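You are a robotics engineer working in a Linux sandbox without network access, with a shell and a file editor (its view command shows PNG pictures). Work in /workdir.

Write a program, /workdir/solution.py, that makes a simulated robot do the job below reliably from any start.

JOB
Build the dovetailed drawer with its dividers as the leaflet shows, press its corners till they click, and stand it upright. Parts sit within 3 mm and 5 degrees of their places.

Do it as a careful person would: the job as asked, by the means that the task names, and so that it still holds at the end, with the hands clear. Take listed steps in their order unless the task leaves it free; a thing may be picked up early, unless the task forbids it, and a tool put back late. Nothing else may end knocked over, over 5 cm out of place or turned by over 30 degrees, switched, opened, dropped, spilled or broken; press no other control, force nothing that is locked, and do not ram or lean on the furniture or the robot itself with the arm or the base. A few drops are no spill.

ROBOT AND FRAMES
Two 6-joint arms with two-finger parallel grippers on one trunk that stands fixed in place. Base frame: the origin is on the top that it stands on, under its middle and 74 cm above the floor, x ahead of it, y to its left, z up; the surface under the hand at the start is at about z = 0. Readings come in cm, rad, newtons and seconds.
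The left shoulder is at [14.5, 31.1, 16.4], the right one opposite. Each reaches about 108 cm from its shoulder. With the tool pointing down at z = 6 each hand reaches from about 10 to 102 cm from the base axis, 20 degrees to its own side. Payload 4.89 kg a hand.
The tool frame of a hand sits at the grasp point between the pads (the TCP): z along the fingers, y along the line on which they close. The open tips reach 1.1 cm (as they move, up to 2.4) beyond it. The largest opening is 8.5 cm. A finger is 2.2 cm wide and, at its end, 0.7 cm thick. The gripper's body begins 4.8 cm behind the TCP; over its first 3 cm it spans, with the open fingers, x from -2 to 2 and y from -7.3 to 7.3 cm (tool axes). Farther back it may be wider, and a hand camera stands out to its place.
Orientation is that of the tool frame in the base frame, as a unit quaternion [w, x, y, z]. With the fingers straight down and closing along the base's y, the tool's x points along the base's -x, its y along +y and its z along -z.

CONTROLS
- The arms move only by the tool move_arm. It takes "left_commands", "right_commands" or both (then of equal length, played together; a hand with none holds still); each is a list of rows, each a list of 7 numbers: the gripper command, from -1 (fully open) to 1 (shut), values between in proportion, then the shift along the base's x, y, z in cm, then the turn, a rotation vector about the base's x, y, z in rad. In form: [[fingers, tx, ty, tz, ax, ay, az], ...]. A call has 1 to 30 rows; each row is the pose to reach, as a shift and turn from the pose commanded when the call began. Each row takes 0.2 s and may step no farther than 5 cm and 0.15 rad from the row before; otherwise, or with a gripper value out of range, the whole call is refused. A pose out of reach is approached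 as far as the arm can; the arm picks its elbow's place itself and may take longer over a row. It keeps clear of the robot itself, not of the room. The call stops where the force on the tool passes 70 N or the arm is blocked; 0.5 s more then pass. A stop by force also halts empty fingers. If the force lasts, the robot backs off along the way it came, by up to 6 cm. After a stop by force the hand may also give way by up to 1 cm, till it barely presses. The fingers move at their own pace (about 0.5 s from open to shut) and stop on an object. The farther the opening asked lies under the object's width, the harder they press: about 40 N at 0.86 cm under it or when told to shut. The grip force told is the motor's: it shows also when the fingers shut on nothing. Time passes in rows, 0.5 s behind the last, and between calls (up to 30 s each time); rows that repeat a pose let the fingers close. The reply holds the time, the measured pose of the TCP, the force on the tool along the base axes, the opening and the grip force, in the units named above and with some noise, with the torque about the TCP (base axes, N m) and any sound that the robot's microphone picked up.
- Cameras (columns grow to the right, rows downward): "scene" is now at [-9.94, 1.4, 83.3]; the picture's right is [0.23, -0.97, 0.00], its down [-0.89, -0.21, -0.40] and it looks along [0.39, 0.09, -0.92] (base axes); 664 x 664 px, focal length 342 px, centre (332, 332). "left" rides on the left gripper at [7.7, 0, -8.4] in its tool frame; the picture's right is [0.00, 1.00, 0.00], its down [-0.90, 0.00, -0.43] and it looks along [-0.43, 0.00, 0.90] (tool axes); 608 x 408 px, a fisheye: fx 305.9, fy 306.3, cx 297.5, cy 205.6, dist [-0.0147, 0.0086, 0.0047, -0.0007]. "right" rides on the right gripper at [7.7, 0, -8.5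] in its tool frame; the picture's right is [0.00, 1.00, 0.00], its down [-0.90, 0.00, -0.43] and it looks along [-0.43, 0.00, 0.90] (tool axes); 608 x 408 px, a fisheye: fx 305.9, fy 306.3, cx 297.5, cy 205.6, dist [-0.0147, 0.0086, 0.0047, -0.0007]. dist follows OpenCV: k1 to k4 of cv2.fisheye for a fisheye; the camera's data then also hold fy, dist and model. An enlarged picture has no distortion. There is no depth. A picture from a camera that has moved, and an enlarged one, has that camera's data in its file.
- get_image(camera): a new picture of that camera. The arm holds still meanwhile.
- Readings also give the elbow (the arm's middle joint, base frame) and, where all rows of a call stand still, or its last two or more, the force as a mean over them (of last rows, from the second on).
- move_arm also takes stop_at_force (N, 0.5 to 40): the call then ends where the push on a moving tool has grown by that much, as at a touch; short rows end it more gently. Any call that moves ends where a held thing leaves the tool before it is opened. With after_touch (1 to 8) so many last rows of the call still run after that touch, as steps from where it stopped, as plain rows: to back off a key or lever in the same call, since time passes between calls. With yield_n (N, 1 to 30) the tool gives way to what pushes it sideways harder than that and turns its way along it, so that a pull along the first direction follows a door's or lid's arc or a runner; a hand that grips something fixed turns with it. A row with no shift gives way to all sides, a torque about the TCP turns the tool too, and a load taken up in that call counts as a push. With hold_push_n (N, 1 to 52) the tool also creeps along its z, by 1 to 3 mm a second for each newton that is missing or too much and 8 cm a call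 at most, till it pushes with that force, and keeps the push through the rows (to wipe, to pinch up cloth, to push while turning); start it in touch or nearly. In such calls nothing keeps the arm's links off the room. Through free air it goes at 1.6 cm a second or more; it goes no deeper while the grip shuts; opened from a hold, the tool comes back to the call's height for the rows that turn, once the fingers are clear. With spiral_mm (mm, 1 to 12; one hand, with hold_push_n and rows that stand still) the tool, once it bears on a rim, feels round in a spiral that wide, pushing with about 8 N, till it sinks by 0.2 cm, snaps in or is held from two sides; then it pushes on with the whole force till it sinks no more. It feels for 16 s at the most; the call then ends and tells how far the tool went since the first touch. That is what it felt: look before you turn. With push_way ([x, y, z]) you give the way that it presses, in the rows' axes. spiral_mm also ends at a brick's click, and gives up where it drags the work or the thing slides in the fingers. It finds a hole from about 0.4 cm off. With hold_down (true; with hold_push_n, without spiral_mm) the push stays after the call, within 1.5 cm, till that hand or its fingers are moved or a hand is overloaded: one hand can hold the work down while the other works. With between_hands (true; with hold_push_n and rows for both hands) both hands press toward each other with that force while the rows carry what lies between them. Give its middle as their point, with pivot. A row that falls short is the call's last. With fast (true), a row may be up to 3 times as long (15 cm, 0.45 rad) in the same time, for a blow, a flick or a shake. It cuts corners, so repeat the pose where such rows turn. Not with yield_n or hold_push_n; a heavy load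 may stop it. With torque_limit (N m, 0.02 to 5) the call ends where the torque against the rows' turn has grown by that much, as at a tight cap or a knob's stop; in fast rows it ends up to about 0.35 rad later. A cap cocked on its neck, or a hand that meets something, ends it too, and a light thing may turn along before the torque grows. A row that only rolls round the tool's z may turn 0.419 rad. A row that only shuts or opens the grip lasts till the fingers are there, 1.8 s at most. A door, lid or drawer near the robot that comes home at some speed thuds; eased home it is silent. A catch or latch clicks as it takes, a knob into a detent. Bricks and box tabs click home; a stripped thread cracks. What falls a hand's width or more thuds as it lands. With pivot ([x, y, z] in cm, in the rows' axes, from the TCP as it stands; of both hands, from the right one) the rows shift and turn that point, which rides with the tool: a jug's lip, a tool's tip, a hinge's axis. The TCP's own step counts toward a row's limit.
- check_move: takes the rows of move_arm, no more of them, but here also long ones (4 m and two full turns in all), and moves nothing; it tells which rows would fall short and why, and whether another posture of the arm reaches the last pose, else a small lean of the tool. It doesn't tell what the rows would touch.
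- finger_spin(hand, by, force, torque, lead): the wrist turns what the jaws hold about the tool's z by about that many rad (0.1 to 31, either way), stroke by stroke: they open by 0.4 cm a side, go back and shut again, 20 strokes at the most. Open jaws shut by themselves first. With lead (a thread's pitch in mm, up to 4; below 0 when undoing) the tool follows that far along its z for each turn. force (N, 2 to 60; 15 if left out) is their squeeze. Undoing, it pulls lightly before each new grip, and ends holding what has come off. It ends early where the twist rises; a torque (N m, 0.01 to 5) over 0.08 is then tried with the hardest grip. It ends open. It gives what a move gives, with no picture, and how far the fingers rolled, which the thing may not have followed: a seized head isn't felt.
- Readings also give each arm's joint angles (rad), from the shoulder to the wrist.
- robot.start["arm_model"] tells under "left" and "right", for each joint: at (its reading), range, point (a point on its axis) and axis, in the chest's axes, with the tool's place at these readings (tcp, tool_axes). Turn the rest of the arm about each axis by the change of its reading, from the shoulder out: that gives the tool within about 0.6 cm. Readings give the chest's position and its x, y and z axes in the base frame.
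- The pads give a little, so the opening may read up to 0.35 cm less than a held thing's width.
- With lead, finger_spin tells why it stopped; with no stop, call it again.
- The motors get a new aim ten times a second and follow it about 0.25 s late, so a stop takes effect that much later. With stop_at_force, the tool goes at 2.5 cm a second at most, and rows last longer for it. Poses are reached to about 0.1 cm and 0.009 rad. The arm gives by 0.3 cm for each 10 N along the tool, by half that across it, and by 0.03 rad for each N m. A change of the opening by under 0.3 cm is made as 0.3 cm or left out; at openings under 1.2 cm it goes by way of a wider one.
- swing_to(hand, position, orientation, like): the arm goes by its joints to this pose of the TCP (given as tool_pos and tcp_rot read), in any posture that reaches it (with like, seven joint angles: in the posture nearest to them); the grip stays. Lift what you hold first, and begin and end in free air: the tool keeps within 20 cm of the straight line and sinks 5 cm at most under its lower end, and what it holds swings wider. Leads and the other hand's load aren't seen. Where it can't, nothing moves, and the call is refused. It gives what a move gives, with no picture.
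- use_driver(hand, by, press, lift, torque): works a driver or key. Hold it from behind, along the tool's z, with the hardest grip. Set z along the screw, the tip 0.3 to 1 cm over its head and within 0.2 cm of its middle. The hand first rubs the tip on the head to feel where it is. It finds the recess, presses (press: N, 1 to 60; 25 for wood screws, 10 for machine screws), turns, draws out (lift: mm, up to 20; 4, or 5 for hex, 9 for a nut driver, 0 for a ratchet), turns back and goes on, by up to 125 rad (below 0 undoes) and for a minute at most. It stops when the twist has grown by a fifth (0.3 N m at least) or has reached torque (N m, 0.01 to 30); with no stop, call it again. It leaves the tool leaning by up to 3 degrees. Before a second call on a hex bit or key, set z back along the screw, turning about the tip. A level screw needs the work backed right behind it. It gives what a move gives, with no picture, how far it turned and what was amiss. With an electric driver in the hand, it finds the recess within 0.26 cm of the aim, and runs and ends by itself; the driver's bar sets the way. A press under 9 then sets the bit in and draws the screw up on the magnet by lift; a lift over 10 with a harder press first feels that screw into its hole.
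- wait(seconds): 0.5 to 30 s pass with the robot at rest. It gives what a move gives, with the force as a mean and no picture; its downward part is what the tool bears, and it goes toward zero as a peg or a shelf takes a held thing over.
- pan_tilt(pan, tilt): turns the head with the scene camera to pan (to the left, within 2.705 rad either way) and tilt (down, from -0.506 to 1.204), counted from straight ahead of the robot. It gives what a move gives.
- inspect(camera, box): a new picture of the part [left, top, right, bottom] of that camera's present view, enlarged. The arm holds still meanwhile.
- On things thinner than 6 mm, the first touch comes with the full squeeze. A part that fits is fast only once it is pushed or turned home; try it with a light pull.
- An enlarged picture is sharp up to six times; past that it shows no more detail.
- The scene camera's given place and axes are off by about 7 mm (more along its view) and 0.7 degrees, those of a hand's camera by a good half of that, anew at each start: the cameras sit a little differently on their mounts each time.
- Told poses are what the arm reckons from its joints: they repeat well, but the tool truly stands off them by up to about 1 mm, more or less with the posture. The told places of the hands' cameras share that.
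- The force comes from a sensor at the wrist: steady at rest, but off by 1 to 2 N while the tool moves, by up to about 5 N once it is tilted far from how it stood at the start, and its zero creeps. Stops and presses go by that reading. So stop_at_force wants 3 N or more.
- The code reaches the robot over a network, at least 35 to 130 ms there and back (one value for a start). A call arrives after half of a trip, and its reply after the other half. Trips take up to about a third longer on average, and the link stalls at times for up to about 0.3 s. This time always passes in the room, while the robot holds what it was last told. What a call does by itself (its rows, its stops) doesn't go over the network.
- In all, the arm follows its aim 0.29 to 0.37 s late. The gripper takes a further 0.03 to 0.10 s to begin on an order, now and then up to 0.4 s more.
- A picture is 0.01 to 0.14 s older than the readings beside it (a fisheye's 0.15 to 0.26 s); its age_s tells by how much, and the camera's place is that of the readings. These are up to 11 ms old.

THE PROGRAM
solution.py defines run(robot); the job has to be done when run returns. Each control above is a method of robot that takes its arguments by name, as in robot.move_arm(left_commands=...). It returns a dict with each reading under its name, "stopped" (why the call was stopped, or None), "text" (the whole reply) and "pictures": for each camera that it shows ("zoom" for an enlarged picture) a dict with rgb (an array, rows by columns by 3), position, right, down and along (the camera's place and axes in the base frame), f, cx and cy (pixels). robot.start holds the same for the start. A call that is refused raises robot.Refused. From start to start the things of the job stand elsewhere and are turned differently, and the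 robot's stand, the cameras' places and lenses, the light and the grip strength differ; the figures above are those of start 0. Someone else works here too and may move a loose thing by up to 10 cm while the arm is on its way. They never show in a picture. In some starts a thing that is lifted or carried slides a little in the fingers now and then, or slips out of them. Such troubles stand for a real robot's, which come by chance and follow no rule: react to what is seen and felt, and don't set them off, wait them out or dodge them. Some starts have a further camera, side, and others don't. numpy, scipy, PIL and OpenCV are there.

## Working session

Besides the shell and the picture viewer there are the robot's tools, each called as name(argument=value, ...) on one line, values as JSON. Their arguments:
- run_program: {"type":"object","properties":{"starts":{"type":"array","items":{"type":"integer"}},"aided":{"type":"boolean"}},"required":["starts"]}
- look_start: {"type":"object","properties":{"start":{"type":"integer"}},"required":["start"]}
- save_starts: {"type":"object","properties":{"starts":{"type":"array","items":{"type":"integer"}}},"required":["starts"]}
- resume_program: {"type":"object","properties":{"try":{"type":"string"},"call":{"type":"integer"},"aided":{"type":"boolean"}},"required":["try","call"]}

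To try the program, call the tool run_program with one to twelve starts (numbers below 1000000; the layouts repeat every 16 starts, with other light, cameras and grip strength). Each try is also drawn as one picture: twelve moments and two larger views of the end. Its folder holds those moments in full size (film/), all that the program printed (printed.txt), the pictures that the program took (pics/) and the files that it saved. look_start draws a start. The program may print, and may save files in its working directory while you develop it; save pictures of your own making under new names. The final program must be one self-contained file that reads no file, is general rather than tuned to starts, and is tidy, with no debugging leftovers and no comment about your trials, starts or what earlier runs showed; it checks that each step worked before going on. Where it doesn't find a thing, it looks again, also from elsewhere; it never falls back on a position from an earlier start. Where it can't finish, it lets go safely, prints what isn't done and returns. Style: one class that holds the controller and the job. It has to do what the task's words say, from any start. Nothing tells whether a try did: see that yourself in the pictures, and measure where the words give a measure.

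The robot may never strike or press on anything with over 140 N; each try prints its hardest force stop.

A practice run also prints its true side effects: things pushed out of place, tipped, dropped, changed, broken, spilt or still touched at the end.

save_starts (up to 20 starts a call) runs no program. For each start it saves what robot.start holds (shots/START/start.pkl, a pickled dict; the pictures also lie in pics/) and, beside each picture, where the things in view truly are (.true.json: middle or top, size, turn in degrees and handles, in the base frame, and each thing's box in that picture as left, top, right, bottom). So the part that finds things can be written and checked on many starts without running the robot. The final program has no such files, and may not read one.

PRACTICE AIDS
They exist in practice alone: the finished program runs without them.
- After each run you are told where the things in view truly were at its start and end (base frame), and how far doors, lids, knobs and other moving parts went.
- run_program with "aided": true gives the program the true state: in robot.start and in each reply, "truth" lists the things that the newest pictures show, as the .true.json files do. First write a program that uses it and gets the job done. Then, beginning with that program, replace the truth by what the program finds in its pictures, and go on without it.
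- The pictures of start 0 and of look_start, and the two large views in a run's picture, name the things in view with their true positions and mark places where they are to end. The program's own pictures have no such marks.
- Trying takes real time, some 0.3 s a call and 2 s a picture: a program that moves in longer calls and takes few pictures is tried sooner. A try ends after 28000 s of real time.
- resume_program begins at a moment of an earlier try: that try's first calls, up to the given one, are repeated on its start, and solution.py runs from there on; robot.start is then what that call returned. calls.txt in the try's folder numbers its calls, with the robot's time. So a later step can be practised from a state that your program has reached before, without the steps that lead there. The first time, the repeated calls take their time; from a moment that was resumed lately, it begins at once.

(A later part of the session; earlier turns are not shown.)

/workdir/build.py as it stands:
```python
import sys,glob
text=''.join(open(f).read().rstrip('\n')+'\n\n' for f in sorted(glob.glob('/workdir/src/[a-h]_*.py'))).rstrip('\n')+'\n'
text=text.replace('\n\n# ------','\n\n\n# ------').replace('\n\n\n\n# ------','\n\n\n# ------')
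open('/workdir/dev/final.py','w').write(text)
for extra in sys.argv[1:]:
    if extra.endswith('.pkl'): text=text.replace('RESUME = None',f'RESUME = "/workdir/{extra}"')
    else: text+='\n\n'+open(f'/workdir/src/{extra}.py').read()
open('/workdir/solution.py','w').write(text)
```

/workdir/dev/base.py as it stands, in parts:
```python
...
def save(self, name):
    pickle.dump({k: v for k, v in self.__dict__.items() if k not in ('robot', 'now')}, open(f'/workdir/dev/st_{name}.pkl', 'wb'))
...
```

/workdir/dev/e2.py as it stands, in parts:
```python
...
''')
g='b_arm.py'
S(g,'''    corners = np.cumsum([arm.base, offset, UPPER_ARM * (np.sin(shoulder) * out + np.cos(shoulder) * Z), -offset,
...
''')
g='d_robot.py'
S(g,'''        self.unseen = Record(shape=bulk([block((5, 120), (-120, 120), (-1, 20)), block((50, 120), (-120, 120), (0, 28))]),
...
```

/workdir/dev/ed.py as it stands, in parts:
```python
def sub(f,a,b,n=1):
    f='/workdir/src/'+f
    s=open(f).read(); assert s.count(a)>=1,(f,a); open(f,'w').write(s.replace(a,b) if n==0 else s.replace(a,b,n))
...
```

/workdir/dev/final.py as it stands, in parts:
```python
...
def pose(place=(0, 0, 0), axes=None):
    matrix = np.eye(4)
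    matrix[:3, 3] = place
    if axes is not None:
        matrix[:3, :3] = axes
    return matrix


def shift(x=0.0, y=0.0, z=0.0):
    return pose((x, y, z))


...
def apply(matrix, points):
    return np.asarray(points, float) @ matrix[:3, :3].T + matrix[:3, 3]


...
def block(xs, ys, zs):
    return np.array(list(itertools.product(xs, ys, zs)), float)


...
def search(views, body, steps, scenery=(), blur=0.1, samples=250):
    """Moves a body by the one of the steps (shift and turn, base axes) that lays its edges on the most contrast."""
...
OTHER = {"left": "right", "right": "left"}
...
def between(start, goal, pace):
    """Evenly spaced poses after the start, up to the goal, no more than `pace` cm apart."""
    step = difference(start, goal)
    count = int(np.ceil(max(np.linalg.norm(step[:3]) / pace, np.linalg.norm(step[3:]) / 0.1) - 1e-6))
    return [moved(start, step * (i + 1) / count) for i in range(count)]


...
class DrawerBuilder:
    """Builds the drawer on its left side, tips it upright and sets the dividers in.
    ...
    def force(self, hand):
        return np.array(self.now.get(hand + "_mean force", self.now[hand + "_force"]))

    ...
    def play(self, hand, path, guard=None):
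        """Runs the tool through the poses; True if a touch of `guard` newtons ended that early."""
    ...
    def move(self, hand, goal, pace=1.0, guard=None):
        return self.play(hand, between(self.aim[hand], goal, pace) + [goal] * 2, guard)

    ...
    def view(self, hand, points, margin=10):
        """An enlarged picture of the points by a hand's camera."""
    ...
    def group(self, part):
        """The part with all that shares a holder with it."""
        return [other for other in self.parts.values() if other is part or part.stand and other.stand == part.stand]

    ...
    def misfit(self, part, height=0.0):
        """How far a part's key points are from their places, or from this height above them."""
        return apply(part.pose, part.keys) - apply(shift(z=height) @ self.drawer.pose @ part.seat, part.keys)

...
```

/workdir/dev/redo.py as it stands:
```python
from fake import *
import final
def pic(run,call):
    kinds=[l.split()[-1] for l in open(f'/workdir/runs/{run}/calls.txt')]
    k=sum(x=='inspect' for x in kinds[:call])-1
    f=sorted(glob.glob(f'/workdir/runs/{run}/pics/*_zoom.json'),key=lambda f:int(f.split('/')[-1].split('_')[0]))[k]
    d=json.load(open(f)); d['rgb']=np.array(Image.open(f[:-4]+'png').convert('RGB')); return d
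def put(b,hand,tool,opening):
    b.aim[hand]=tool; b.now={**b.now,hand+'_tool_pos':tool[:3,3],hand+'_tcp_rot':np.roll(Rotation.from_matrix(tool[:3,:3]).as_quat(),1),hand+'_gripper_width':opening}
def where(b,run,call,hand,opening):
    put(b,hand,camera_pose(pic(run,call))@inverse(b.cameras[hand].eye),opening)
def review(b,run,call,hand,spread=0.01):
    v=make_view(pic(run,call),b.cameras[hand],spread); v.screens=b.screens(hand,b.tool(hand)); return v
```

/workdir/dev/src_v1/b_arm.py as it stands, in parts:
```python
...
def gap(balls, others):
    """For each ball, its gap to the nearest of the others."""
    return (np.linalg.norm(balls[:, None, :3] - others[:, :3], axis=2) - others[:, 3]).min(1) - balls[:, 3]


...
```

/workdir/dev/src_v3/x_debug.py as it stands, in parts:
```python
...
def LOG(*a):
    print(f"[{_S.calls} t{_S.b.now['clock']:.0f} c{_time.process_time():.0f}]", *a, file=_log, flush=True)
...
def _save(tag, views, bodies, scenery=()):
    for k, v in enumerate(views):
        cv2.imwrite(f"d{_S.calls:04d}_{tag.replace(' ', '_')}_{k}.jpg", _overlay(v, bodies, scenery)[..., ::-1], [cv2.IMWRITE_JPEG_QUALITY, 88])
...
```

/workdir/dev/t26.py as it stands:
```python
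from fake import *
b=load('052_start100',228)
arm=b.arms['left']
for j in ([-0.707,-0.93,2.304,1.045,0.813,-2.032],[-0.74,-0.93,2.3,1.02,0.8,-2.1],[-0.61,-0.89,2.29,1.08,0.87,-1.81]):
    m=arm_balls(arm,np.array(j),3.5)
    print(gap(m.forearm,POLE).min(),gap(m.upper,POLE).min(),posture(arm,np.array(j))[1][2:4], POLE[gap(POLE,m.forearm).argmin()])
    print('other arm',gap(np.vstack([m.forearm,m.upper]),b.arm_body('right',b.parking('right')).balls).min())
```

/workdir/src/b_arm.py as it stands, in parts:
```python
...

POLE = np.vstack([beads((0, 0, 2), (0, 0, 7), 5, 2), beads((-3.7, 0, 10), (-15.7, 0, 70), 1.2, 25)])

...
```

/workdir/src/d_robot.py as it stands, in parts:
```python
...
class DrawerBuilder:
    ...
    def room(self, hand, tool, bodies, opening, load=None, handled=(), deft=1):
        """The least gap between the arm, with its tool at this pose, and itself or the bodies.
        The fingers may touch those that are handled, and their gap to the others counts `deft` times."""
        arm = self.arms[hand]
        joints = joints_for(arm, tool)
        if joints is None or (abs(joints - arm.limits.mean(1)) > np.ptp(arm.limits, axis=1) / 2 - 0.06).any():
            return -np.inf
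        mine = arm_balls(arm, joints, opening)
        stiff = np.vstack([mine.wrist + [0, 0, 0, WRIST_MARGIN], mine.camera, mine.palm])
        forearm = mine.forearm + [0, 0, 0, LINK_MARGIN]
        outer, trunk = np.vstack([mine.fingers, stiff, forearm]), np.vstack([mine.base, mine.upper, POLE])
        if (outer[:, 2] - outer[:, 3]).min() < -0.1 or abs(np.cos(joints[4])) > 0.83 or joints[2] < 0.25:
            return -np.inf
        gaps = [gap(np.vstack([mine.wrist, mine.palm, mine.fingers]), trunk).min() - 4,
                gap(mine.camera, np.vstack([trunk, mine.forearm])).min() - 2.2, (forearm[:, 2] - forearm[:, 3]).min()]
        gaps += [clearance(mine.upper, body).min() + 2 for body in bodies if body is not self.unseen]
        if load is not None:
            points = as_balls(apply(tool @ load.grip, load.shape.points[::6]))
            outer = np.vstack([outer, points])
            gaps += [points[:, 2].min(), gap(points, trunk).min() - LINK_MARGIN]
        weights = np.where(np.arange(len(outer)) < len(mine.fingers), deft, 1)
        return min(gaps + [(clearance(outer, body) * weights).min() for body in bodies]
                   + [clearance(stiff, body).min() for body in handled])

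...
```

```bash
cd /workdir/dev; cat fake.py; sed -i "s/load('052_start100',228)/load('052_start100',call=228)/" t26.py; python3 t26.py
```

```text
from lab import *
import time
class Fake:
    Refused=KeyError
def load(run,which=-1,call=None):
    fs=sorted(glob.glob(f'/workdir/runs/{run}/state_*.pkl'))
    import final,sys
    sys.modules['solution']=final
    f=fs[which] if call is None else f'/workdir/runs/{run}/state_{call:04d}.pkl'
    state,done=pickle.load(open(f,'rb'))
    b=DrawerBuilder.__new__(DrawerBuilder); vars(b).update(state); b.robot=Fake()
    fresh=make_parts()
    for n,p in b.parts.items():
        if not hasattr(p,'slack'): p.slack,p.bite,p.fallen=fresh[n].slack,fresh[n].bite,False
    b.setbacks=[]; b.walls=getattr(b,"walls",WALLS); b.mood=np.zeros((2,3,4))
    for n,p in b.parts.items():
        p.ruddy=fresh[n].ruddy; p.handle=getattr(p,'handle',fresh[n].shape if n!='left side' or len(b.members)<5 else fresh['right side'].shape)
    def play(hand,path,guard=None,push=None):
        if path:
            b.aim[hand]=path[-1]; q=Rotation.from_matrix(path[-1][:3,:3]).as_quat()
            b.now={**b.now,hand+'_tool_pos':path[-1][:3,3],hand+'_tcp_rot':np.roll(q,1)}
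            b.now[hand+'_gripper_width']=max((1-b.jaw[hand])*4.25,0)
            for h,p in b.held.items():
                if p: p.pose=b.tool(h)@p.grip
            b.rows=getattr(b,'rows',0)+len(path)
    b.play=play
    return b
2.0459118759924966 3.2210489661097164 [[-11.17   9.67  41.8 ]
 [-19.87  19.86  41.8 ]] [-10.2   0.   42.5   1.2]
other arm 19.445008966524355
1.4499066006989318 2.662793533714379 [[-10.09   9.12  41.8 ]
 [-19.13  19.02  41.8 ]] [-10.2   0.   42.5   1.2]
other arm 18.480636436442992
4.8107996742932535 5.936910783917607 [[-13.36  12.09  43.14]
 [-21.04  23.07  43.14]] [-10.2   0.   42.5   1.2]
other arm 22.055222380115524
```

```bash
cd /workdir/dev; python3 - <<'EOF'
from ed import *
sub('d_robot.py','''                gap(mine.camera, np.vstack([trunk, mine.forearm])).min() - 2.2, (forearm[:, 2] - forearm[:, 3]).min()]
''','''                gap(mine.camera, np.vstack([trunk, mine.forearm])).min() - 2.2,
                gap(np.vstack([mine.upper, mine.forearm]), POLE).min() - 2.5, (forearm[:, 2] - forearm[:, 3]).min()]
''')
sub('b_arm.py','''POLE = np.vstack(''','''# The trunk's foot and the pole that bears the head.
POLE = np.vstack(''')
EOF
cd ..; python3 build.py; cd dev; nproc; (for l in "0 1 2 3" "4 5 6 7" "8 9 10 11" "12 13 14 15"; do python3 dry.py $l 2>&1 | cut -c1-150 & done; wait)
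```

```text
2
12 043_start76 True rows 1742 35s site (array([33., -1.]), -10) back (5.6, 5.6, 'first long divider') []
13 042_start45 True rows 1598 36s site (array([32.,  9.]), 0) back (5.6, 5.6, 'first long divider') []
14 043_start78 True rows 1705 37s site (array([34., 25.]), 30) back (4.6, 4.4, 'drawer') []
15 042_start47 True rows 1530 35s site (array([30.,  9.]), 0) back (5.8, 5.6, 'second long divider') []
0 043_start64 True rows 1627 39s site (array([34., 17.]), 10) back (5.7, 5.6, 'second short divider') []
1 043_start65 True rows 1692 35s site (array([34.,  9.]), -10) back (5.6, 5.6, 'first long divider') []
2 043_start66 True rows 1570 35s site (array([30., 17.]), 10) back (5.6, 4.8, 'drawer') []
3 043_start67 True rows 1627 38s site (array([30.,  9.]), -10) back (5.6, 5.6, 'first long divider') []
4 043_start68 True rows 1494 33s site (array([32., 16.]), 20) back (9,) []
5 042_start37 True rows 1839 40s site (array([28.,  4.]), -10) back (5.6, 5.6, 'first short divider') []
6 043_start70 True rows 1647 42s site (array([34.,  8.]), 20) back (5.6, 5.6, 'first short divider') []
7 042_start55 True rows 1593 36s site (array([30., 10.]), -10) back (5.6, 5.6, 'first short divider') []
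8 043_start72 True rows 1834 44s site (array([29., -3.]), 20) front (5.6, 5.6, 'first long divider') []
9 043_start73 True rows 1598 44s site (array([30., 13.]), 0) back (5.6, 5.6, 'second short divider') []
10 041_start26 True rows 1617 42s site (array([32., 25.]), 30) back (3.4, 3.2, 'drawer') []
11 043_start75 True rows 1569 30s site (array([38., 13.]), -70) back (6.0, 5.6, 'second short divider') []
```

```bash
cd /workdir; python3 build.py; cmp solution.py dev/final.py && grep -c "" solution.py; grep -n "LOG\|RESUME\|open(" solution.py; md5sum solution.py
```

```text
1978
399668d83aec9a57d153914d8bf77a55  solution.py
```

run_program(starts=[104,105,106,107,108,109,110,111,112,113,114,115])

```text
start 104: the program ran to its end; ended at 960 s after 375 calls; force stops 0; side effects: none; picture: runs/054_start104/film.png
truly, at the start (base frame, cm): left drawer side middle [33.0, -17.6, 0.7], turned -48.0 degrees; drawer bottom middle [43.7, -47.2, 9.9], turned 92.0 degrees; long divider middle [24.2, -32.0, 2.9], turned -4.0 degrees; short divider middle [23.7, -39.6, 2.9], turned -4.0 degrees; long divider middle [24.0, -35.8, 2.9], turned -4.0 degrees; short divider middle [24.8, -43.5, 2.9], turned -4.0 degrees; drawer front middle [16.4, 10.4, 1.5], turned -88.0 degrees; drawer back middle [23.0, 19.9, 0.5], turned -93.0 degrees; right drawer side middle [25.9, 30.3, 0.5], turned 174.0 degrees; drawer leaflet middle [62.8, -11.0, 13.3], turned -97.0 degrees; bottom holder middle [43.5, -47.2, 1.7], turned 2.0 degrees; board holder middle [23.9, -37.7, 1.4], turned -94.0 degrees
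truly, at the end (base frame, cm): left drawer side middle [29.5, -6.1, 3.0], turned 22.0 degrees; drawer bottom middle [33.0, -14.4, 1.4], turned -158.0 degrees; long divider middle [32.0, -11.7, 3.5], turned -158.0 degrees; short divider middle [30.1, -15.6, 3.5], turned -69.0 degrees; long divider middle [34.1, -17.1, 3.5], turned -158.0 degrees; short divider middle [36.0, -13.2, 3.5], turned -69.0 degrees; drawer front middle [22.9, -18.4, 3.0], turned 22.0 degrees; drawer back middle [42.1, -10.8, 3.0], turned 22.0 degrees; right drawer side middle [36.1, -22.9, 3.0], turned 22.0 degrees; bottom holder middle [43.4, -47.2, 1.7], turned 2.0 degrees; board holder middle [23.9, -37.8, 1.4], turned -93.0 degrees
The drawer is built and stands upright.

start 105: the program ran to its end; ended at 1107 s after 447 calls; force stops 0; side effects: none; picture: runs/054_start105/film.png
truly, at the start (base frame, cm): left drawer side middle [30.2, 11.6, 0.7], turned 166.0 degrees; drawer bottom middle [49.0, -22.2, 9.9], turned 97.0 degrees; long divider middle [20.3, -14.4, 2.9], turned 1.0 degrees; short divider middle [20.5, -22.0, 2.9], turned 1.0 degrees; long divider middle [20.4, -18.2, 2.9], turned 1.0 degrees; short divider middle [20.5, -25.8, 2.9], turned 1.0 degrees; drawer front middle [37.6, 32.6, 1.5], turned -82.0 degrees; drawer back middle [31.9, 41.6, 0.5], turned -94.0 degrees; right drawer side middle [38.0, 52.8, 0.5], turned -163.0 degrees; drawer leaflet middle [64.3, 14.2, 13.3], turned -92.0 degrees; carpenter pencil middle [70.0, 52.0, 0.4], turned 75.0 degrees; bottom holder middle [48.8, -22.3, 1.7], turned 7.0 degrees
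truly, at the end (base frame, cm): left drawer side middle [35.1, 14.2, 3.0], turned 20.0 degrees; drawer bottom middle [38.4, 5.9, 1.4], turned -160.0 degrees; long divider middle [37.3, 8.5, 3.5], turned -160.0 degrees; short divider middle [35.3, 4.7, 3.5], turned -70.0 degrees; long divider middle [39.3, 3.0, 3.5], turned 20.0 degrees; short divider middle [41.3, 6.8, 3.5], turned -70.0 degrees; drawer front middle [28.2, 2.1, 3.0], turned 20.0 degrees; drawer back middle [47.6, 9.2, 3.0], turned 20.0 degrees; right drawer side middle [41.3, -2.7, 3.0], turned 20.0 degrees
268 s: the front slipped out of the fingers
460 s: the bottom does not go in
The drawer is built and stands upright.

start 106: the program ran to its end; ended at 1068 s after 415 calls; force stops 0; side effects: none; picture: runs/054_start106/film.png
truly, at the start (base frame, cm): left drawer side middle [32.5, 14.3, 0.7], turned 119.0 degrees; drawer bottom middle [53.3, -12.1, 9.9], turned 118.0 degrees; long divider middle [31.9, -6.1, 2.9], turned -21.0 degrees; short divider middle [29.2, -13.2, 2.9], turned -21.0 degrees; long divider middle [30.6, -9.6, 2.9], turned -21.0 degrees; short divider middle [27.8, -16.7, 2.9], turned -21.0 degrees; drawer front middle [27.4, 42.9, 1.5], turned -83.0 degrees; drawer back middle [31.0, 54.3, 0.5], turned -86.0 degrees; right drawer side middle [25.0, 70.8, 0.5], turned -75.0 degrees; board holder middle [29.9, -11.4, 1.4], turned -111.0 degrees; bottom holder middle [53.1, -12.2, 1.7], turned 28.0 degrees; drawer leaflet middle [61.4, 28.8, 13.3], turned -71.0 degrees
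truly, at the end (base frame, cm): left drawer side middle [33.6, 21.4, 3.0], turned 31.0 degrees; drawer bottom middle [38.4, 13.8, 1.4], turned -149.0 degrees; long divider middle [36.9, 16.3, 3.5], turned 31.0 degrees; short divider middle [35.7, 12.2, 3.5], turned -59.0 degrees; long divider middle [39.9, 11.3, 3.5], turned -149.0 degrees; short divider middle [41.2, 15.4, 3.5], turned 121.0 degrees; drawer front middle [29.1, 8.2, 3.0], turned 31.0 degrees; drawer back middle [46.8, 18.8, 3.0], turned 31.0 degrees; right drawer side middle [42.9, 5.9, 3.0], turned 31.0 degrees
863 s: the first short divider does not go in
899 s: the first short divider has slid in the fingers
The drawer is built and stands upright.

start 107: the program ran to its end; ended at 891 s after 365 calls; force stops 0; side effects: none; picture: runs/054_start107/film.png
truly, at the start (base frame, cm): left drawer side middle [39.6, 14.1, 0.7], turned -70.0 degrees; drawer bottom middle [43.7, -19.8, 9.9], turned 90.0 degrees; long divider middle [19.0, -13.3, 2.9], turned 33.0 degrees; short divider middle [23.1, -19.7, 2.9], turned 33.0 degrees; long divider middle [21.0, -16.5, 2.9], turned 33.0 degrees; short divider middle [25.2, -22.8, 2.9], turned 33.0 degrees; drawer front middle [34.0, 30.8, 1.5], turned -87.0 degrees; drawer back middle [25.6, 41.1, 0.5], turned -105.0 degrees; right drawer side middle [27.5, 59.1, 0.5], turned -87.0 degrees; drawer leaflet middle [66.6, 8.5, 13.3], turned -87.0 degrees; bottom holder middle [43.5, -19.8, 1.7], turned 0.0 degrees; carpenter pencil middle [70.0, 52.0, 0.4], turned 75.0 degrees; board holder middle [22.1, -18.1, 1.4], turned -57.0 degrees
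truly, at the end (base frame, cm): left drawer side middle [36.6, 13.1, 3.0], turned -70.0 degrees; drawer bottom middle [28.3, 9.9, 1.4], turned 110.0 degrees; long divider middle [31.0, 10.9, 3.5], turned 110.0 degrees; short divider middle [27.1, 12.9, 3.5], turned -160.0 degrees; long divider middle [25.5, 8.9, 3.5], turned 110.0 degrees; short divider middle [29.3, 6.9, 3.5], turned -160.0 degrees; drawer front middle [24.5, 20.0, 3.0], turned -70.0 degrees; drawer back middle [31.6, 0.6, 3.0], turned -70.0 degrees; right drawer side middle [19.7, 7.0, 3.0], turned -70.0 degrees
The drawer is built and stands upright.

start 108: the program ran to its end; ended at 1016 s after 391 calls; force stops 0; side effects: none; picture: runs/054_start108/film.png
truly, at the start (base frame, cm): left drawer side middle [46.2, -16.3, 0.7], turned -142.0 degrees; drawer bottom middle [50.9, -41.3, 9.9], turned 75.0 degrees; long divider middle [22.2, -30.2, 2.9], turned 17.0 degrees; short divider middle [24.4, -37.4, 2.9], turned 17.0 degrees; long divider middle [23.3, -33.8, 2.9], turned 17.0 degrees; short divider middle [25.5, -41.1, 2.9], turned 17.0 degrees; drawer front middle [30.7, 11.5, 1.5], turned -93.0 degrees; drawer back middle [26.6, 25.0, 0.5], turned -98.0 degrees; right drawer side middle [26.3, 36.8, 0.5], turned -16.0 degrees; drawer leaflet middle [70.1, -7.5, 13.3], turned -90.0 degrees; bottom holder middle [50.6, -41.3, 1.7], turned -15.0 degrees; carpenter pencil middle [70.0, 32.0, 0.4], turned 75.0 degrees
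truly, at the end (base frame, cm): left drawer side middle [33.6, -4.4, 3.0], turned -11.0 degrees; drawer bottom middle [32.2, -13.2, 1.4], turned -11.0 degrees; long divider middle [32.7, -10.5, 3.5], turned 169.0 degrees; short divider middle [29.0, -12.7, 3.5], turned -101.0 degrees; long divider middle [31.6, -16.2, 3.5], turned 169.0 degrees; short divider middle [35.3, -13.9, 3.5], turned -101.0 degrees; drawer front middle [21.5, -11.3, 3.0], turned -11.0 degrees; drawer back middle [41.7, -15.1, 3.0], turned -11.0 degrees; right drawer side middle [30.2, -22.1, 3.0], turned -11.0 degrees; bottom holder middle [51.1, -41.4, 1.7], turned -15.0 degrees; board holder middle [23.8, -35.6, 1.4], turned -73.0 degrees
The drawer is built and stands upright.

start 109: the program ran to its end; ended at 1051 s after 413 calls; force stops 0; side effects: none; picture: runs/054_start109/film.png
truly, at the start (base frame, cm): left drawer side middle [27.2, -8.1, 0.7], turned -54.0 degrees; drawer bottom middle [58.8, -26.8, 9.9], turned 110.0 degrees; long divider middle [25.0, -24.7, 2.9], turned 22.0 degrees; short divider middle [27.9, -31.8, 2.9], turned 22.0 degrees; long divider middle [26.5, -28.3, 2.9], turned 22.0 degrees; short divider middle [29.4, -35.3, 2.9], turned 22.0 degrees; drawer front middle [22.5, 19.6, 1.5], turned -84.0 degrees; drawer back middle [23.7, 29.5, 0.5], turned -96.0 degrees; right drawer side middle [37.8, 43.2, 0.5], turned -153.0 degrees; drawer leaflet middle [64.3, 10.7, 13.3], turned -84.0 degrees; bottom holder middle [58.6, -26.9, 1.7], turned 20.0 degrees; board holder middle [27.2, -30.0, 1.4], turned -68.0 degrees; carpenter pencil middle [70.0, 42.0, 0.4], turned 75.0 degrees
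truly, at the end (base frame, cm): left drawer side middle [31.9, 5.9, 3.0], turned 0.0 degrees; drawer bottom middle [32.2, -3.1, 1.4], turned 0.0 degrees; long divider middle [32.2, -0.2, 3.5], turned 0.0 degrees; short divider middle [29.0, -3.2, 3.5], turned -90.0 degrees; long divider middle [32.3, -6.0, 3.5], turned -180.0 degrees; short divider middle [35.5, -3.1, 3.5], turned -90.0 degrees; drawer front middle [21.4, -3.2, 3.0], turned 0.0 degrees; drawer back middle [42.0, -3.1, 3.0], turned 0.0 degrees; right drawer side middle [32.0, -12.1, 3.0], turned 0.0 degrees
161 s: the left side slipped out of the fingers
496 s: the right side slipped out of the fingers
The drawer is built and stands upright.

start 110: the program ran to its end; ended at 1073 s after 429 calls; force stops 0; side effects: none; picture: runs/054_start110/film.png
truly, at the start (base frame, cm): left drawer side middle [34.8, 12.9, 0.7], turned 162.0 degrees; drawer bottom middle [48.8, -13.2, 9.9], turned 74.0 degrees; long divider middle [20.7, 2.1, 2.9], turned -1.0 degrees; short divider middle [20.5, -5.5, 2.9], turned -1.0 degrees; long divider middle [20.6, -1.7, 2.9], turned -1.0 degrees; short divider middle [20.5, -9.3, 2.9], turned -1.0 degrees; drawer front middle [24.1, 41.5, 1.5], turned -88.0 degrees; drawer back middle [30.8, 50.7, 0.5], turned -92.0 degrees; right drawer side middle [24.8, 65.9, 0.5], turned 128.0 degrees; board holder middle [20.6, -3.6, 1.4], turned -91.0 degrees; bottom holder middle [48.6, -13.2, 1.7], turned -16.0 degrees; drawer leaflet middle [68.0, 25.4, 13.3], turned -92.0 degrees
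truly, at the end (base frame, cm): left drawer side middle [35.9, 15.6, 3.0], turned 161.0 degrees; drawer bottom middle [38.7, 24.2, 1.4], turned 161.0 degrees; long divider middle [37.7, 21.4, 3.5], turned -19.0 degrees; short divider middle [41.7, 23.1, 3.5], turned -109.0 degrees; long divider middle [39.6, 26.9, 3.5], turned 161.0 degrees; short divider middle [35.6, 25.2, 3.5], turned 71.0 degrees; drawer front middle [48.8, 20.7, 3.0], turned 161.0 degrees; drawer back middle [29.3, 27.4, 3.0], turned 161.0 degrees; right drawer side middle [41.7, 32.7, 3.0], turned 161.0 degrees
291 s: there is no way to hold the back for fitting it
The drawer is built and stands upright.

start 111: the program ran to its end; ended at 1042 s after 402 calls; force stops 0; side effects: none; picture: runs/054_start111/film.png
truly, at the start (base frame, cm): left drawer side middle [34.9, -4.2, 0.7], turned -20.0 degrees; drawer bottom middle [48.2, -26.6, 9.9], turned 71.0 degrees; long divider middle [28.9, -25.0, 2.9], turned 10.0 degrees; short divider middle [30.2, -32.5, 2.9], turned 10.0 degrees; long divider middle [29.5, -28.8, 2.9], turned 10.0 degrees; short divider middle [30.8, -36.3, 2.9], turned 10.0 degrees; drawer front middle [34.4, 21.0, 1.5], turned -99.0 degrees; drawer back middle [30.0, 30.5, 0.5], turned -90.0 degrees; right drawer side middle [34.1, 45.7, 0.5], turned -65.0 degrees; drawer leaflet middle [69.5, -7.9, 13.3], turned -89.0 degrees; bottom holder middle [48.0, -26.5, 1.7], turned -19.0 degrees; carpenter pencil middle [70.0, 42.0, 0.4], turned 75.0 degrees; board holder middle [29.8, -30.7, 1.4], turned -80.0 degrees
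truly, at the end (base frame, cm): left drawer side middle [34.9, 4.8, 3.0], turned -20.0 degrees; drawer bottom middle [32.0, -3.7, 1.4], turned 160.0 degrees; long divider middle [33.1, -1.0, 3.5], turned 160.0 degrees; short divider middle [29.1, -2.7, 3.5], turned -110.0 degrees; long divider middle [31.1, -6.5, 3.5], turned 160.0 degrees; short divider middle [35.1, -4.8, 3.5], turned -110.0 degrees; drawer front middle [21.8, -0.1, 3.0], turned -20.0 degrees; drawer back middle [41.2, -7.1, 3.0], turned -20.0 degrees; right drawer side middle [28.7, -12.1, 3.0], turned -20.0 degrees
162 s: the front has been moved
181 s: the front slipped out of the fingers
386 s: the drawer is not where it was
The drawer is built and stands upright.

start 112: the program ran to its end; ended at 987 s after 386 calls; force stops 0; side effects: none; picture: runs/054_start112/film.png
truly, at the start (base frame, cm): left drawer side middle [31.9, 9.3, 0.7], turned 156.0 degrees; drawer bottom middle [45.2, -27.3, 9.9], turned 101.0 degrees; long divider middle [21.2, -14.1, 2.9], turned 13.0 degrees; short divider middle [22.8, -21.5, 2.9], turned 13.0 degrees; long divider middle [22.0, -17.8, 2.9], turned 13.0 degrees; short divider middle [23.7, -25.2, 2.9], turned 13.0 degrees; drawer front middle [30.4, 31.5, 1.5], turned -86.0 degrees; drawer back middle [29.2, 40.9, 0.5], turned -84.0 degrees; right drawer side middle [25.7, 57.0, 0.5], turned 140.0 degrees; drawer leaflet middle [62.9, 20.1, 13.3], turned -76.0 degrees; bottom holder middle [45.0, -27.3, 1.7], turned 11.0 degrees; board holder middle [22.4, -19.6, 1.4], turned -77.0 degrees
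truly, at the end (base frame, cm): left drawer side middle [31.2, 14.2, 3.0], turned 20.0 degrees; drawer bottom middle [34.6, 5.9, 1.4], turned 20.0 degrees; long divider middle [33.6, 8.6, 3.5], turned -160.0 degrees; short divider middle [31.6, 4.7, 3.5], turned -70.0 degrees; long divider middle [35.6, 3.1, 3.5], turned 20.0 degrees; short divider middle [37.6, 7.0, 3.5], turned -70.0 degrees; drawer front middle [24.4, 2.0, 3.0], turned 20.0 degrees; drawer back middle [43.7, 9.2, 3.0], turned 20.0 degrees; right drawer side middle [37.5, -2.7, 3.0], turned 20.0 degrees
The drawer is built and stands upright.

start 113: the program ran to its end; ended at 2035 s after 823 calls; force stops 0; side effects: none; picture: runs/054_start113/film.png
truly, at the start (base frame, cm): left drawer side middle [30.3, -2.9, 0.7], turned 150.0 degrees; drawer bottom middle [60.8, -25.2, 9.9], turned 69.0 degrees; long divider middle [21.0, -24.7, 2.9], turned 19.0 degrees; short divider middle [23.4, -31.9, 2.9], turned 19.0 degrees; long divider middle [22.2, -28.3, 2.9], turned 19.0 degrees; short divider middle [24.6, -35.5, 2.9], turned 19.0 degrees; drawer front middle [21.7, 22.0, 1.5], turned -93.0 degrees; drawer back middle [37.2, 33.0, 0.5], turned -90.0 degrees; right drawer side middle [29.7, 46.4, 0.5], turned 166.0 degrees; bottom holder middle [60.6, -25.1, 1.7], turned -21.0 degrees; drawer leaflet middle [66.7, 7.1, 13.3], turned -88.0 degrees; carpenter pencil middle [70.0, 42.0, 0.4], turned 75.0 degrees; board holder middle [22.8, -30.1, 1.4], turned -71.0 degrees
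truly, at the end (base frame, cm): left drawer side middle [31.3, 6.9, 3.0], turned -9.0 degrees; drawer bottom middle [30.1, -2.0, 1.4], turned 171.0 degrees; long divider middle [30.5, 0.9, 3.5], turned -9.0 degrees; short divider middle [26.9, -1.5, 3.5], turned -99.0 degrees; long divider middle [29.6, -4.9, 3.5], turned 171.0 degrees; short divider middle [33.2, -2.5, 3.5], turned -99.0 degrees; drawer front middle [19.4, -0.3, 3.0], turned -9.0 degrees; drawer back middle [39.7, -3.6, 3.0], turned -9.0 degrees; right drawer side middle [28.4, -11.1, 3.0], turned -10.0 degrees
318 s: the front does not go in
537 s: the right side slipped out of the fingers
933 s: the first short divider slipped out of the fingers
977 s: there is no room to take the first short divider
1124 s: the first short divider does not go in
1200 s: the first short divider does not go in
1299 s: the first short divider does not go in
1484 s: the second short divider does not go in
1584 s: the second short divider does not go in
1691 s: the second short divider does not go in
1762 s: the second short divider does not go in
1803 s: the second short divider is not where it should be in the fingers
1892 s: the second short divider slipped out of the fingers
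The drawer is built and stands upright.

start 114: the program ran to its end; ended at 906 s after 365 calls; force stops 0; side effects: none; picture: runs/054_start114/film.png
truly, at the start (base frame, cm): left drawer side middle [19.2, 12.4, 0.7], turned 145.0 degrees; drawer bottom middle [53.7, -24.0, 9.9], turned 65.0 degrees; long divider middle [23.3, -14.7, 2.9], turned -27.0 degrees; short divider middle [19.9, -21.5, 2.9], turned -27.0 degrees; long divider middle [21.6, -18.1, 2.9], turned -27.0 degrees; short divider middle [18.2, -24.9, 2.9], turned -27.0 degrees; drawer front middle [29.1, 30.6, 1.5], turned -84.0 degrees; drawer back middle [32.0, 43.9, 0.5], turned -86.0 degrees; right drawer side middle [28.7, 60.7, 0.5], turned 156.0 degrees; drawer leaflet middle [66.2, 19.6, 13.3], turned -87.0 degrees; board holder middle [20.7, -19.8, 1.4], turned -117.0 degrees; bottom holder middle [53.5, -23.9, 1.7], turned -25.0 degrees
truly, at the end (base frame, cm): left drawer side middle [30.5, 14.2, 3.0], turned 11.0 degrees; drawer bottom middle [32.4, 5.4, 1.4], turned -169.0 degrees; long divider middle [31.8, 8.3, 3.5], turned -169.0 degrees; short divider middle [29.3, 4.8, 3.5], turned -79.0 degrees; long divider middle [32.9, 2.6, 3.5], turned 11.0 degrees; short divider middle [35.5, 6.0, 3.5], turned -79.0 degrees; drawer front middle [21.8, 3.4, 3.0], turned 11.0 degrees; drawer back middle [42.1, 7.2, 3.0], turned 11.0 degrees; right drawer side middle [33.9, -3.5, 3.0], turned 11.0 degrees
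The drawer is built and stands upright.

start 115: the program ran to its end; ended at 1352 s after 531 calls; force stops 0; side effects: none; picture: runs/054_start115/film.png
truly, at the start (base frame, cm): left drawer side middle [32.9, -4.4, 0.7], turned -129.0 degrees; drawer bottom middle [44.2, -34.5, 9.9], turned 93.0 degrees; long divider middle [24.9, -25.2, 2.9], turned 29.0 degrees; short divider middle [28.6, -31.9, 2.9], turned 29.0 degrees; long divider middle [26.8, -28.5, 2.9], turned 29.0 degrees; short divider middle [30.5, -35.2, 2.9], turned 29.0 degrees; drawer front middle [23.8, 22.1, 1.5], turned -91.0 degrees; drawer back middle [25.3, 34.8, 0.5], turned -77.0 degrees; right drawer side middle [37.2, 46.9, 0.5], turned 172.0 degrees; carpenter pencil middle [70.0, 42.0, 0.4], turned 75.0 degrees; drawer leaflet middle [63.3, -0.8, 13.3], turned -96.0 degrees; bottom holder middle [44.0, -34.5, 1.7], turned 3.0 degrees
truly, at the end (base frame, cm): left drawer side middle [30.4, 6.0, 3.0], turned -10.0 degrees; drawer bottom middle [29.1, -2.9, 1.4], turned 170.0 degrees; long divider middle [29.5, -0.1, 3.5], turned -10.0 degrees; short divider middle [25.9, -2.4, 3.5], turned -99.0 degrees; long divider middle [28.6, -5.8, 3.5], turned 170.0 degrees; short divider middle [32.2, -3.5, 3.5], turned 80.0 degrees; drawer front middle [18.4, -1.1, 3.0], turned -10.0 degrees; drawer back middle [38.7, -4.6, 3.0], turned -10.0 degrees; right drawer side middle [27.4, -11.8, 3.0], turned -10.0 degrees; bottom holder middle [44.0, -34.5, 1.7], turned 4.0 degrees
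147 s: the left side is not where it was
229 s: the back slipped out of the fingers
267 s: the back slipped out of the fingers
638 s: the right side does not go in
1047 s: the second short divider slipped out of the fingers
1197 s: the second short divider does not go in
1233 s: the second short divider has slid in the fingers
The drawer is built and stands upright.
```

```bash
cd /workdir; cp solution.py dev/solution_054.py; cp -r src dev/src_v4; f=$(ls shots/*/pics/*.true.json | head -1); head -c 500 $f; echo; ls runs/054_start113/pics | tail -4; grep -h "^\[.*sunk\|does not go in" runs/052*/log.txt runs/047*/log.txt | grep -A1 "does not go in" | cut -c1-120 | sed 's/< sink.*//'
```

```text
{"time_s": 0.0, "things": [{"name": "left drawer side", "centre": [31.9, 9.3, 0.7], "size": [21.0, 5.6, 1.0], "yaw": 156.0, "tilt": 0, "foot_top_z": [0.2, 1.2], "box": [-19, -21, 54, 125]}, {"name": "drawer bottom", "centre": [45.2, -27.3, 9.9], "size": [19.3, 17.7, 0.4], "yaw": 101.0, "tilt": 91, "foot_top_z": [1.0, 18.7]}, {"name": "long divider", "centre": [21.2, -14.1, 2.9], "size": [19.3, 0.6, 3.8], "yaw": 13.0, "tilt": 0, "foot_top_z": [1.0, 4.8]}, {"name": "short divider", "centre": [22.8
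877_zoom.json
877_zoom.png
885_zoom.json
885_zoom.png
[265 t630 c83] TROUBLE the first long divider does not go in 
[265 t630 c83] sunk [0.05 0.1  2.98 0.03 0.06 2.94] force [1.1 1.1 2.2]
[305 t736 c94] TROUBLE the first long divider does not go in 
[305 t736 c94] sunk [-0.02  0.03  1.83 -0.01  0.06  1.83] force [-1.   0.   1.5]
--
[189 t503 c75] TROUBLE the bottom does not go in 
[189 t503 c75] sunk [ 0.02 -0.03  0.52  0.02 -0.02  0.54] force [ 0.6 -0.4  2.7]
--
[276 t667 c80] TROUBLE the first long divider does not go in 
[276 t667 c80] sunk [-0.02  0.05  1.64 -0.04  0.13  1.7 ] force [-1.1  2.2 -0.5]
--
[374 t900 c110] TROUBLE the first short divider does not go in 
[374 t900 c110] sunk [0.07 0.06 1.8  0.06 0.06 1.72] force [-0.1  0.5  2.1]
```

```bash
cd /workdir; python3 - <<'EOF'
import glob,re
# catches per part in logged runs: number of guard stops between last close look and 'sunk'
from collections import defaultdict
d=defaultdict(list)
for f in sorted(glob.glob('runs/047*/log.txt')+glob.glob('runs/052*/log.txt')):
    name=None;rows=[]
    for l in open(f):
        m=re.search(r'look (.*) close True',l)
        if m: name=m.group(1);rows=[]
        m=re.search(r'reply.*row (\d+).*changed',l)
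        if m: rows.append(int(m.group(1)))
        if '] sunk' in l: d[name].append(rows)
for k,v in d.items(): print(k,[len(r) for r in v]); 
for k in ('first long divider','first short divider','second short divider'): print(k,[r for r in d[k] if len(r)>1])
EOF
grep -n "1124\.\|1200\.\|1299\.\|1484\.\|1584\." runs/054_start113/calls.txt | head; awk '$2>1060 && $2<1125' runs/054_start113/calls.txt | awk '{printf "%s:%s:%s ", $1,$2,substr($4,1,1)}'
```

```text
back [1, 1, 1, 1, 2, 1, 1, 1, 1, 1, 1, 1, 1, 1, 1, 1, 1, 1, 1, 1, 1, 1, 1, 1]
front [1, 1, 1, 1, 1, 1, 1, 1, 1, 1, 1, 1, 1, 1, 1, 1, 1, 1, 1, 1, 1, 1, 1, 1]
bottom [1, 1, 1, 1, 0, 2, 1, 0, 1, 1, 1, 1, 1, 1, 1, 1, 1, 2, 1, 1, 1, 1, 4, 1, 0, 1]
right side [5, 4, 4, 4, 4, 3, 4, 4, 4, 3, 5, 4, 4, 4, 3, 4, 4, 3, 3, 3, 3, 4, 3]
first long divider [2, 1, 1, 1, 1, 2, 2, 1, 2, 1, 2, 2, 2, 2, 2, 2, 2, 6, 5, 2, 2, 2, 2, 6, 2, 2]
second long divider [1, 1, 2, 1, 1, 1, 1, 2, 3, 1, 1, 1, 1, 1, 1, 2, 1, 1, 2, 2, 1, 1, 2]
first short divider [2, 1, 2, 3, 3, 2, 4, 1, 4, 2, 1, 1, 1, 1, 2, 1, 2, 2, 1, 1, 1, 4, 4, 2]
second short divider [3, 1, 1, 2, 1, 1, 2, 1, 1, 1, 2, 2, 1, 1, 1, 1, 2, 1, 1, 3, 1, 2, 1]
first long divider [[7, 23], [7, 23], [7, 23], [8, 23], [8, 23], [7, 23], [7, 23], [7, 23], [7, 23], [7, 23], [6, 23], [4, 6, 9, 3, 3, 3], [11, 14, 3, 3, 3], [7, 23], [7, 23], [7, 23], [7, 23], [7, 9, 12, 4, 3, 4], [7, 23], [6, 23]]
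first short divider [[19, 13], [19, 14], [19, 3, 13], [19, 3, 14], [19, 13], [19, 4, 4, 13], [12, 14, 3, 4], [20, 13], [19, 13], [19, 13], [19, 13], [19, 3, 3, 3], [19, 4, 3, 13], [19, 13]]
second short divider [[19, 3, 13], [20, 13], [20, 13], [19, 14], [12, 20], [19, 13], [19, 4, 13], [19, 3]]
496:496 1200.1 s move_arm
614:614 1484.5 s move_arm
436:1066.5:m 437:1066.5:i 438:1066.6:i 439:1072.6:m 440:1075.1:m 441:1077.6:m 442:1077.7:i 443:1077.8:i 444:1077.9:i 445:1078.0:i 446:1083.4:m 447:1085.9:m 448:1086.0:i 449:1086.1:i 450:1086.2:i 451:1086.3:i 452:1091.7:m 453:1094.2:m 454:1096.8:m 455:1099.9:m 456:1103.2:m 457:1106.6:m 458:1110.0:m 459:1111.3:m 460:1114.6:m 461:1115.8:m 462:1119.1:m 463:1120.4:m 464:1123.7:m 
```

```bash
cd /workdir; awk '$2>1125 && $2<1400' runs/054_start113/calls.txt | awk '{printf "%s:%d%s ", $1,$2,substr($4,1,1)}' | fold -w 2000 | head -c 1800; cd dev; cat > t27.py <<'EOF'
from redo import *
import sys
ims=[cv2.resize(pic('054_start113',int(c))['rgb'],(600,600),interpolation=cv2.INTER_AREA) for c in sys.argv[1:]]
ims=[np.uint8(np.clip(i*(110/i.mean()),0,255)) for i in ims]
Image.fromarray(np.vstack([np.hstack(ims[k:k+2]) for k in range(0,len(ims),2)])).save('/workdir/pics/m.png')
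EOF
python3 t27.py 448 449 450 451
```

```text
465:1127m 466:1130m 467:1136m 468:1138m 469:1146m 470:1146i 471:1146i 472:1152m 473:1154m 474:1154i 475:1155i 476:1155i 477:1155i 478:1160m 479:1162m 480:1162i 481:1162i 482:1162i 483:1163i 484:1168m 485:1171m 486:1173m 487:1176m 488:1178m 489:1183m 490:1186m 491:1187m 492:1190m 493:1192m 494:1195m 495:1196m 496:1200m 497:1203m 498:1207m 499:1213m 500:1219m 501:1221m 502:1230m 503:1231m 504:1231i 505:1231i 506:1238m 507:1241m 508:1243m 509:1246m 510:1248m 511:1248i 512:1248i 513:1249i 514:1249i 515:1255m 516:1257m 517:1260m 518:1262m 519:1265m 520:1265i 521:1265i 522:1265i 523:1265i 524:1270m 525:1271i 526:1271i 527:1271i 528:1271i 529:1276m 530:1281m 531:1284m 532:1286m 533:1289m 534:1290m 535:1294m 536:1295m 537:1298m 538:1302m 539:1305m 540:1312m 541:1313m 542:1319m 543:1321m 544:1330m 545:1331m 546:1331i 547:1332i 548:1338m 549:1340m 550:1340i 551:1341i 552:1341i 553:1341i 554:1346m 555:1348m 556:1351m 557:1353m 558:1357m 559:1361m 560:1362m 561:1365m 562:1369m 563:1371m 564:1372m 565:1374m 566:1374i 567:1374i 568:1378m 569:1379m 570:1382m 571:1389m 572:1390m 573:1391m 574:1398m 575:1399m 576:1399i 
```

View /workdir/pics/m.png

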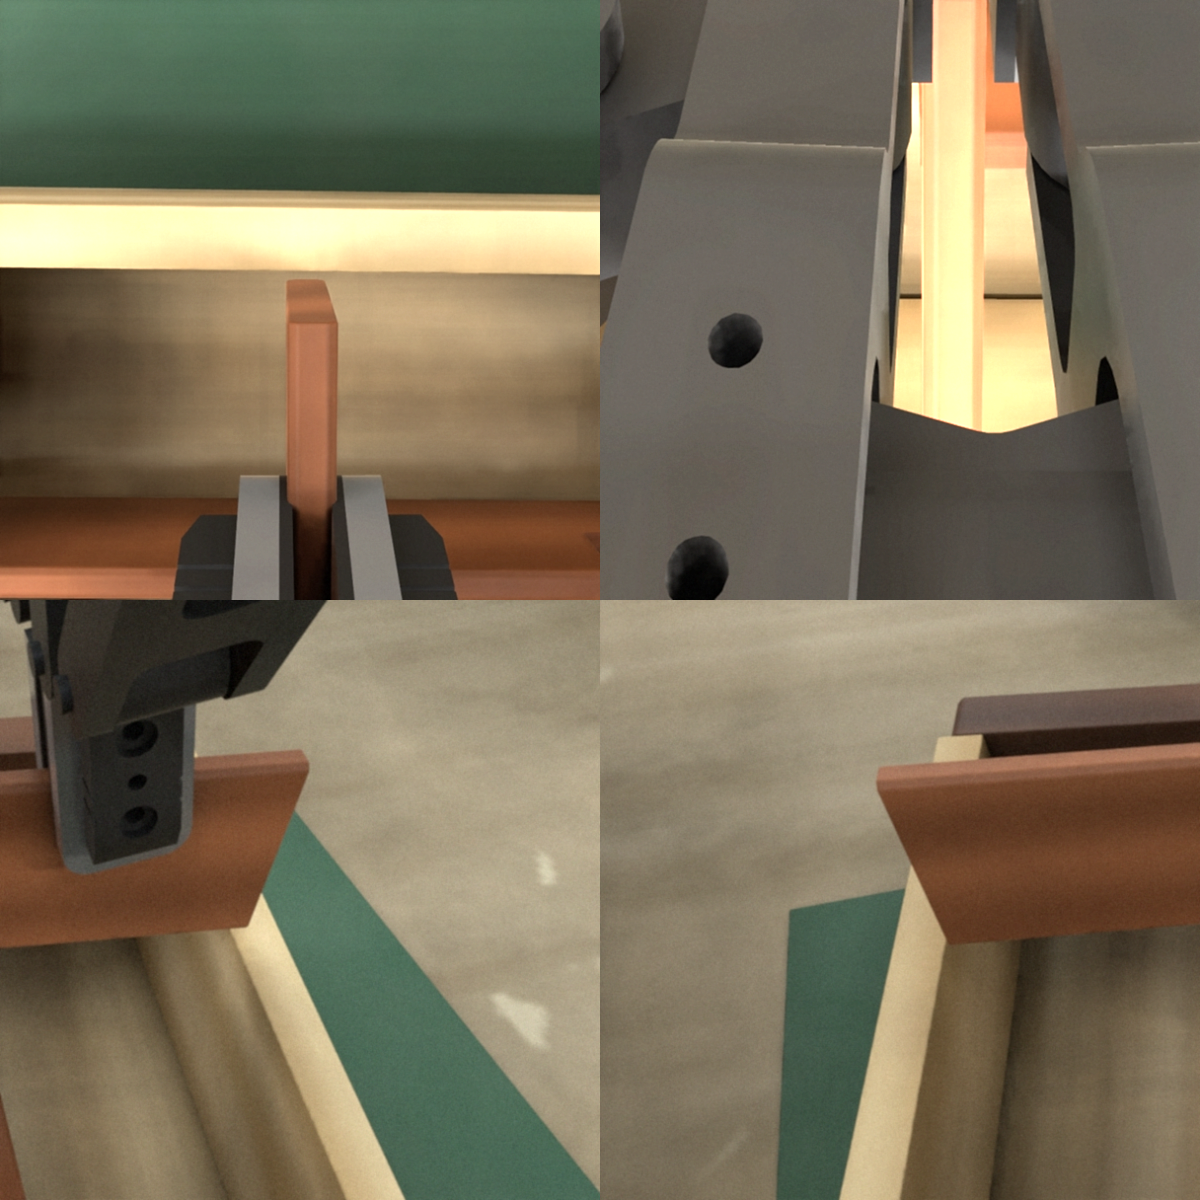

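```bash
cd /workdir; cat > src/x_catch.py <<'EOF'
def sink(self, hand, part):
    """Probe: where does the short divider drop in?"""
    if 'short' not in part.name: return _sink(self, hand, part)
    D = self.drawer.pose[:3, :3]
    def show(tag): LOG('  ', tag, 'misfit xzy', (self.misfit(part) @ D)[:, [0, 2, 1]].ravel(), 'force', (self.force(hand) @ D)[[0, 2, 1]])
    show('start')
    for _ in range(3):
        height, top = self.misfit(part)[:, 2].mean(), self.aim[hand]
        self.play(hand, between(top, shift(z=-height + 1.2) @ top, 0.15) + [shift(z=-height + 1.2) @ top] * 2, guard=4)
        show('stop')
        break
    if self.misfit(part)[:, 2].mean() > 1.4:
        v = self.view(OTHER[hand], apply(self.drawer.pose @ part.seat, block((-4, 4), [0], (1, 5))), 5); _save('caught', [v], [part, self.drawer])
        here = shift(z=-0.1) @ self.aim[hand]
        z0 = self.misfit(part)[:, 2].mean()
        for k in (0, 1, 2, 3, 4, 5, 3, 1, -1, -2, -3, -4, -5):
            self.move(hand, pose(0.06 * k * D[:, 0]) @ here)
            show(f'x {k}')
            if self.misfit(part)[:, 2].mean() < z0 - 0.09 and self.force(hand)[2] < 2.5: break
    return _sink(self, hand, part)
_sink = DrawerBuilder.sink
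DrawerBuilder.sink = sink
EOF
python3 build.py x_debug x_catch
```

```text
(no output)
```

run_program(starts=[113,106])

```text
start 113: the program ran to its end; ended at 1278 s after 528 calls; force stops 0; side effects: none; picture: runs/055_start113/film.png
truly, at the start (base frame, cm): left drawer side middle [30.3, -2.9, 0.7], turned 150.0 degrees; drawer bottom middle [60.8, -25.2, 9.9], turned 69.0 degrees; long divider middle [21.0, -24.7, 2.9], turned 19.0 degrees; short divider middle [23.4, -31.9, 2.9], turned 19.0 degrees; long divider middle [22.2, -28.3, 2.9], turned 19.0 degrees; short divider middle [24.6, -35.5, 2.9], turned 19.0 degrees; drawer front middle [21.7, 22.0, 1.5], turned -93.0 degrees; drawer back middle [37.2, 33.0, 0.5], turned -90.0 degrees; right drawer side middle [29.7, 46.4, 0.5], turned 166.0 degrees; bottom holder middle [60.6, -25.1, 1.7], turned -21.0 degrees; drawer leaflet middle [66.7, 7.1, 13.3], turned -88.0 degrees; carpenter pencil middle [70.0, 42.0, 0.4], turned 75.0 degrees; board holder middle [22.8, -30.1, 1.4], turned -71.0 degrees
truly, at the end (base frame, cm): left drawer side middle [31.3, 7.0, 3.0], turned -9.0 degrees; drawer bottom middle [30.2, -1.9, 1.4], turned 171.0 degrees; long divider middle [30.6, 0.9, 3.5], turned -9.0 degrees; short divider middle [27.0, -1.4, 3.5], turned 81.0 degrees; long divider middle [29.6, -4.8, 3.5], turned 171.0 degrees; short divider middle [33.2, -2.4, 3.5], turned -99.0 degrees; drawer front middle [19.5, -0.3, 3.0], turned -9.0 degrees; drawer back middle [39.8, -3.5, 3.0], turned -9.0 degrees; right drawer side middle [28.5, -11.0, 3.0], turned -9.0 degrees
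142 s: the holder is nowhere to be seen
583 s: the right side slipped out of the fingers
1038 s: the first short divider does not sit in its place
The drawer is built and stands upright.

start 106: the program ran to its end; ended at 931 s after 382 calls; force stops 0; side effects: none; picture: runs/055_start106/film.png
truly, at the start (base frame, cm): left drawer side middle [32.5, 14.3, 0.7], turned 119.0 degrees; drawer bottom middle [53.3, -12.1, 9.9], turned 118.0 degrees; long divider middle [31.9, -6.1, 2.9], turned -21.0 degrees; short divider middle [29.2, -13.2, 2.9], turned -21.0 degrees; long divider middle [30.6, -9.6, 2.9], turned -21.0 degrees; short divider middle [27.8, -16.7, 2.9], turned -21.0 degrees; drawer front middle [27.4, 42.9, 1.5], turned -83.0 degrees; drawer back middle [31.0, 54.3, 0.5], turned -86.0 degrees; right drawer side middle [25.0, 70.8, 0.5], turned -75.0 degrees; board holder middle [29.9, -11.4, 1.4], turned -111.0 degrees; bottom holder middle [53.1, -12.2, 1.7], turned 28.0 degrees; drawer leaflet middle [61.4, 28.8, 13.3], turned -71.0 degrees
truly, at the end (base frame, cm): left drawer side middle [33.7, 21.3, 3.0], turned 30.0 degrees; drawer bottom middle [38.4, 13.6, 1.4], turned -150.0 degrees; long divider middle [36.9, 16.1, 3.5], turned 30.0 degrees; short divider middle [35.6, 12.0, 3.5], turned 120.0 degrees; long divider middle [39.8, 11.1, 3.5], turned -150.0 degrees; short divider middle [41.2, 15.2, 3.5], turned -60.0 degrees; drawer front middle [29.0, 8.2, 3.0], turned 30.0 degrees; drawer back middle [46.8, 18.5, 3.0], turned 30.0 degrees; right drawer side middle [42.7, 5.7, 3.0], turned 30.0 degrees
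The drawer is built and stands upright.
```

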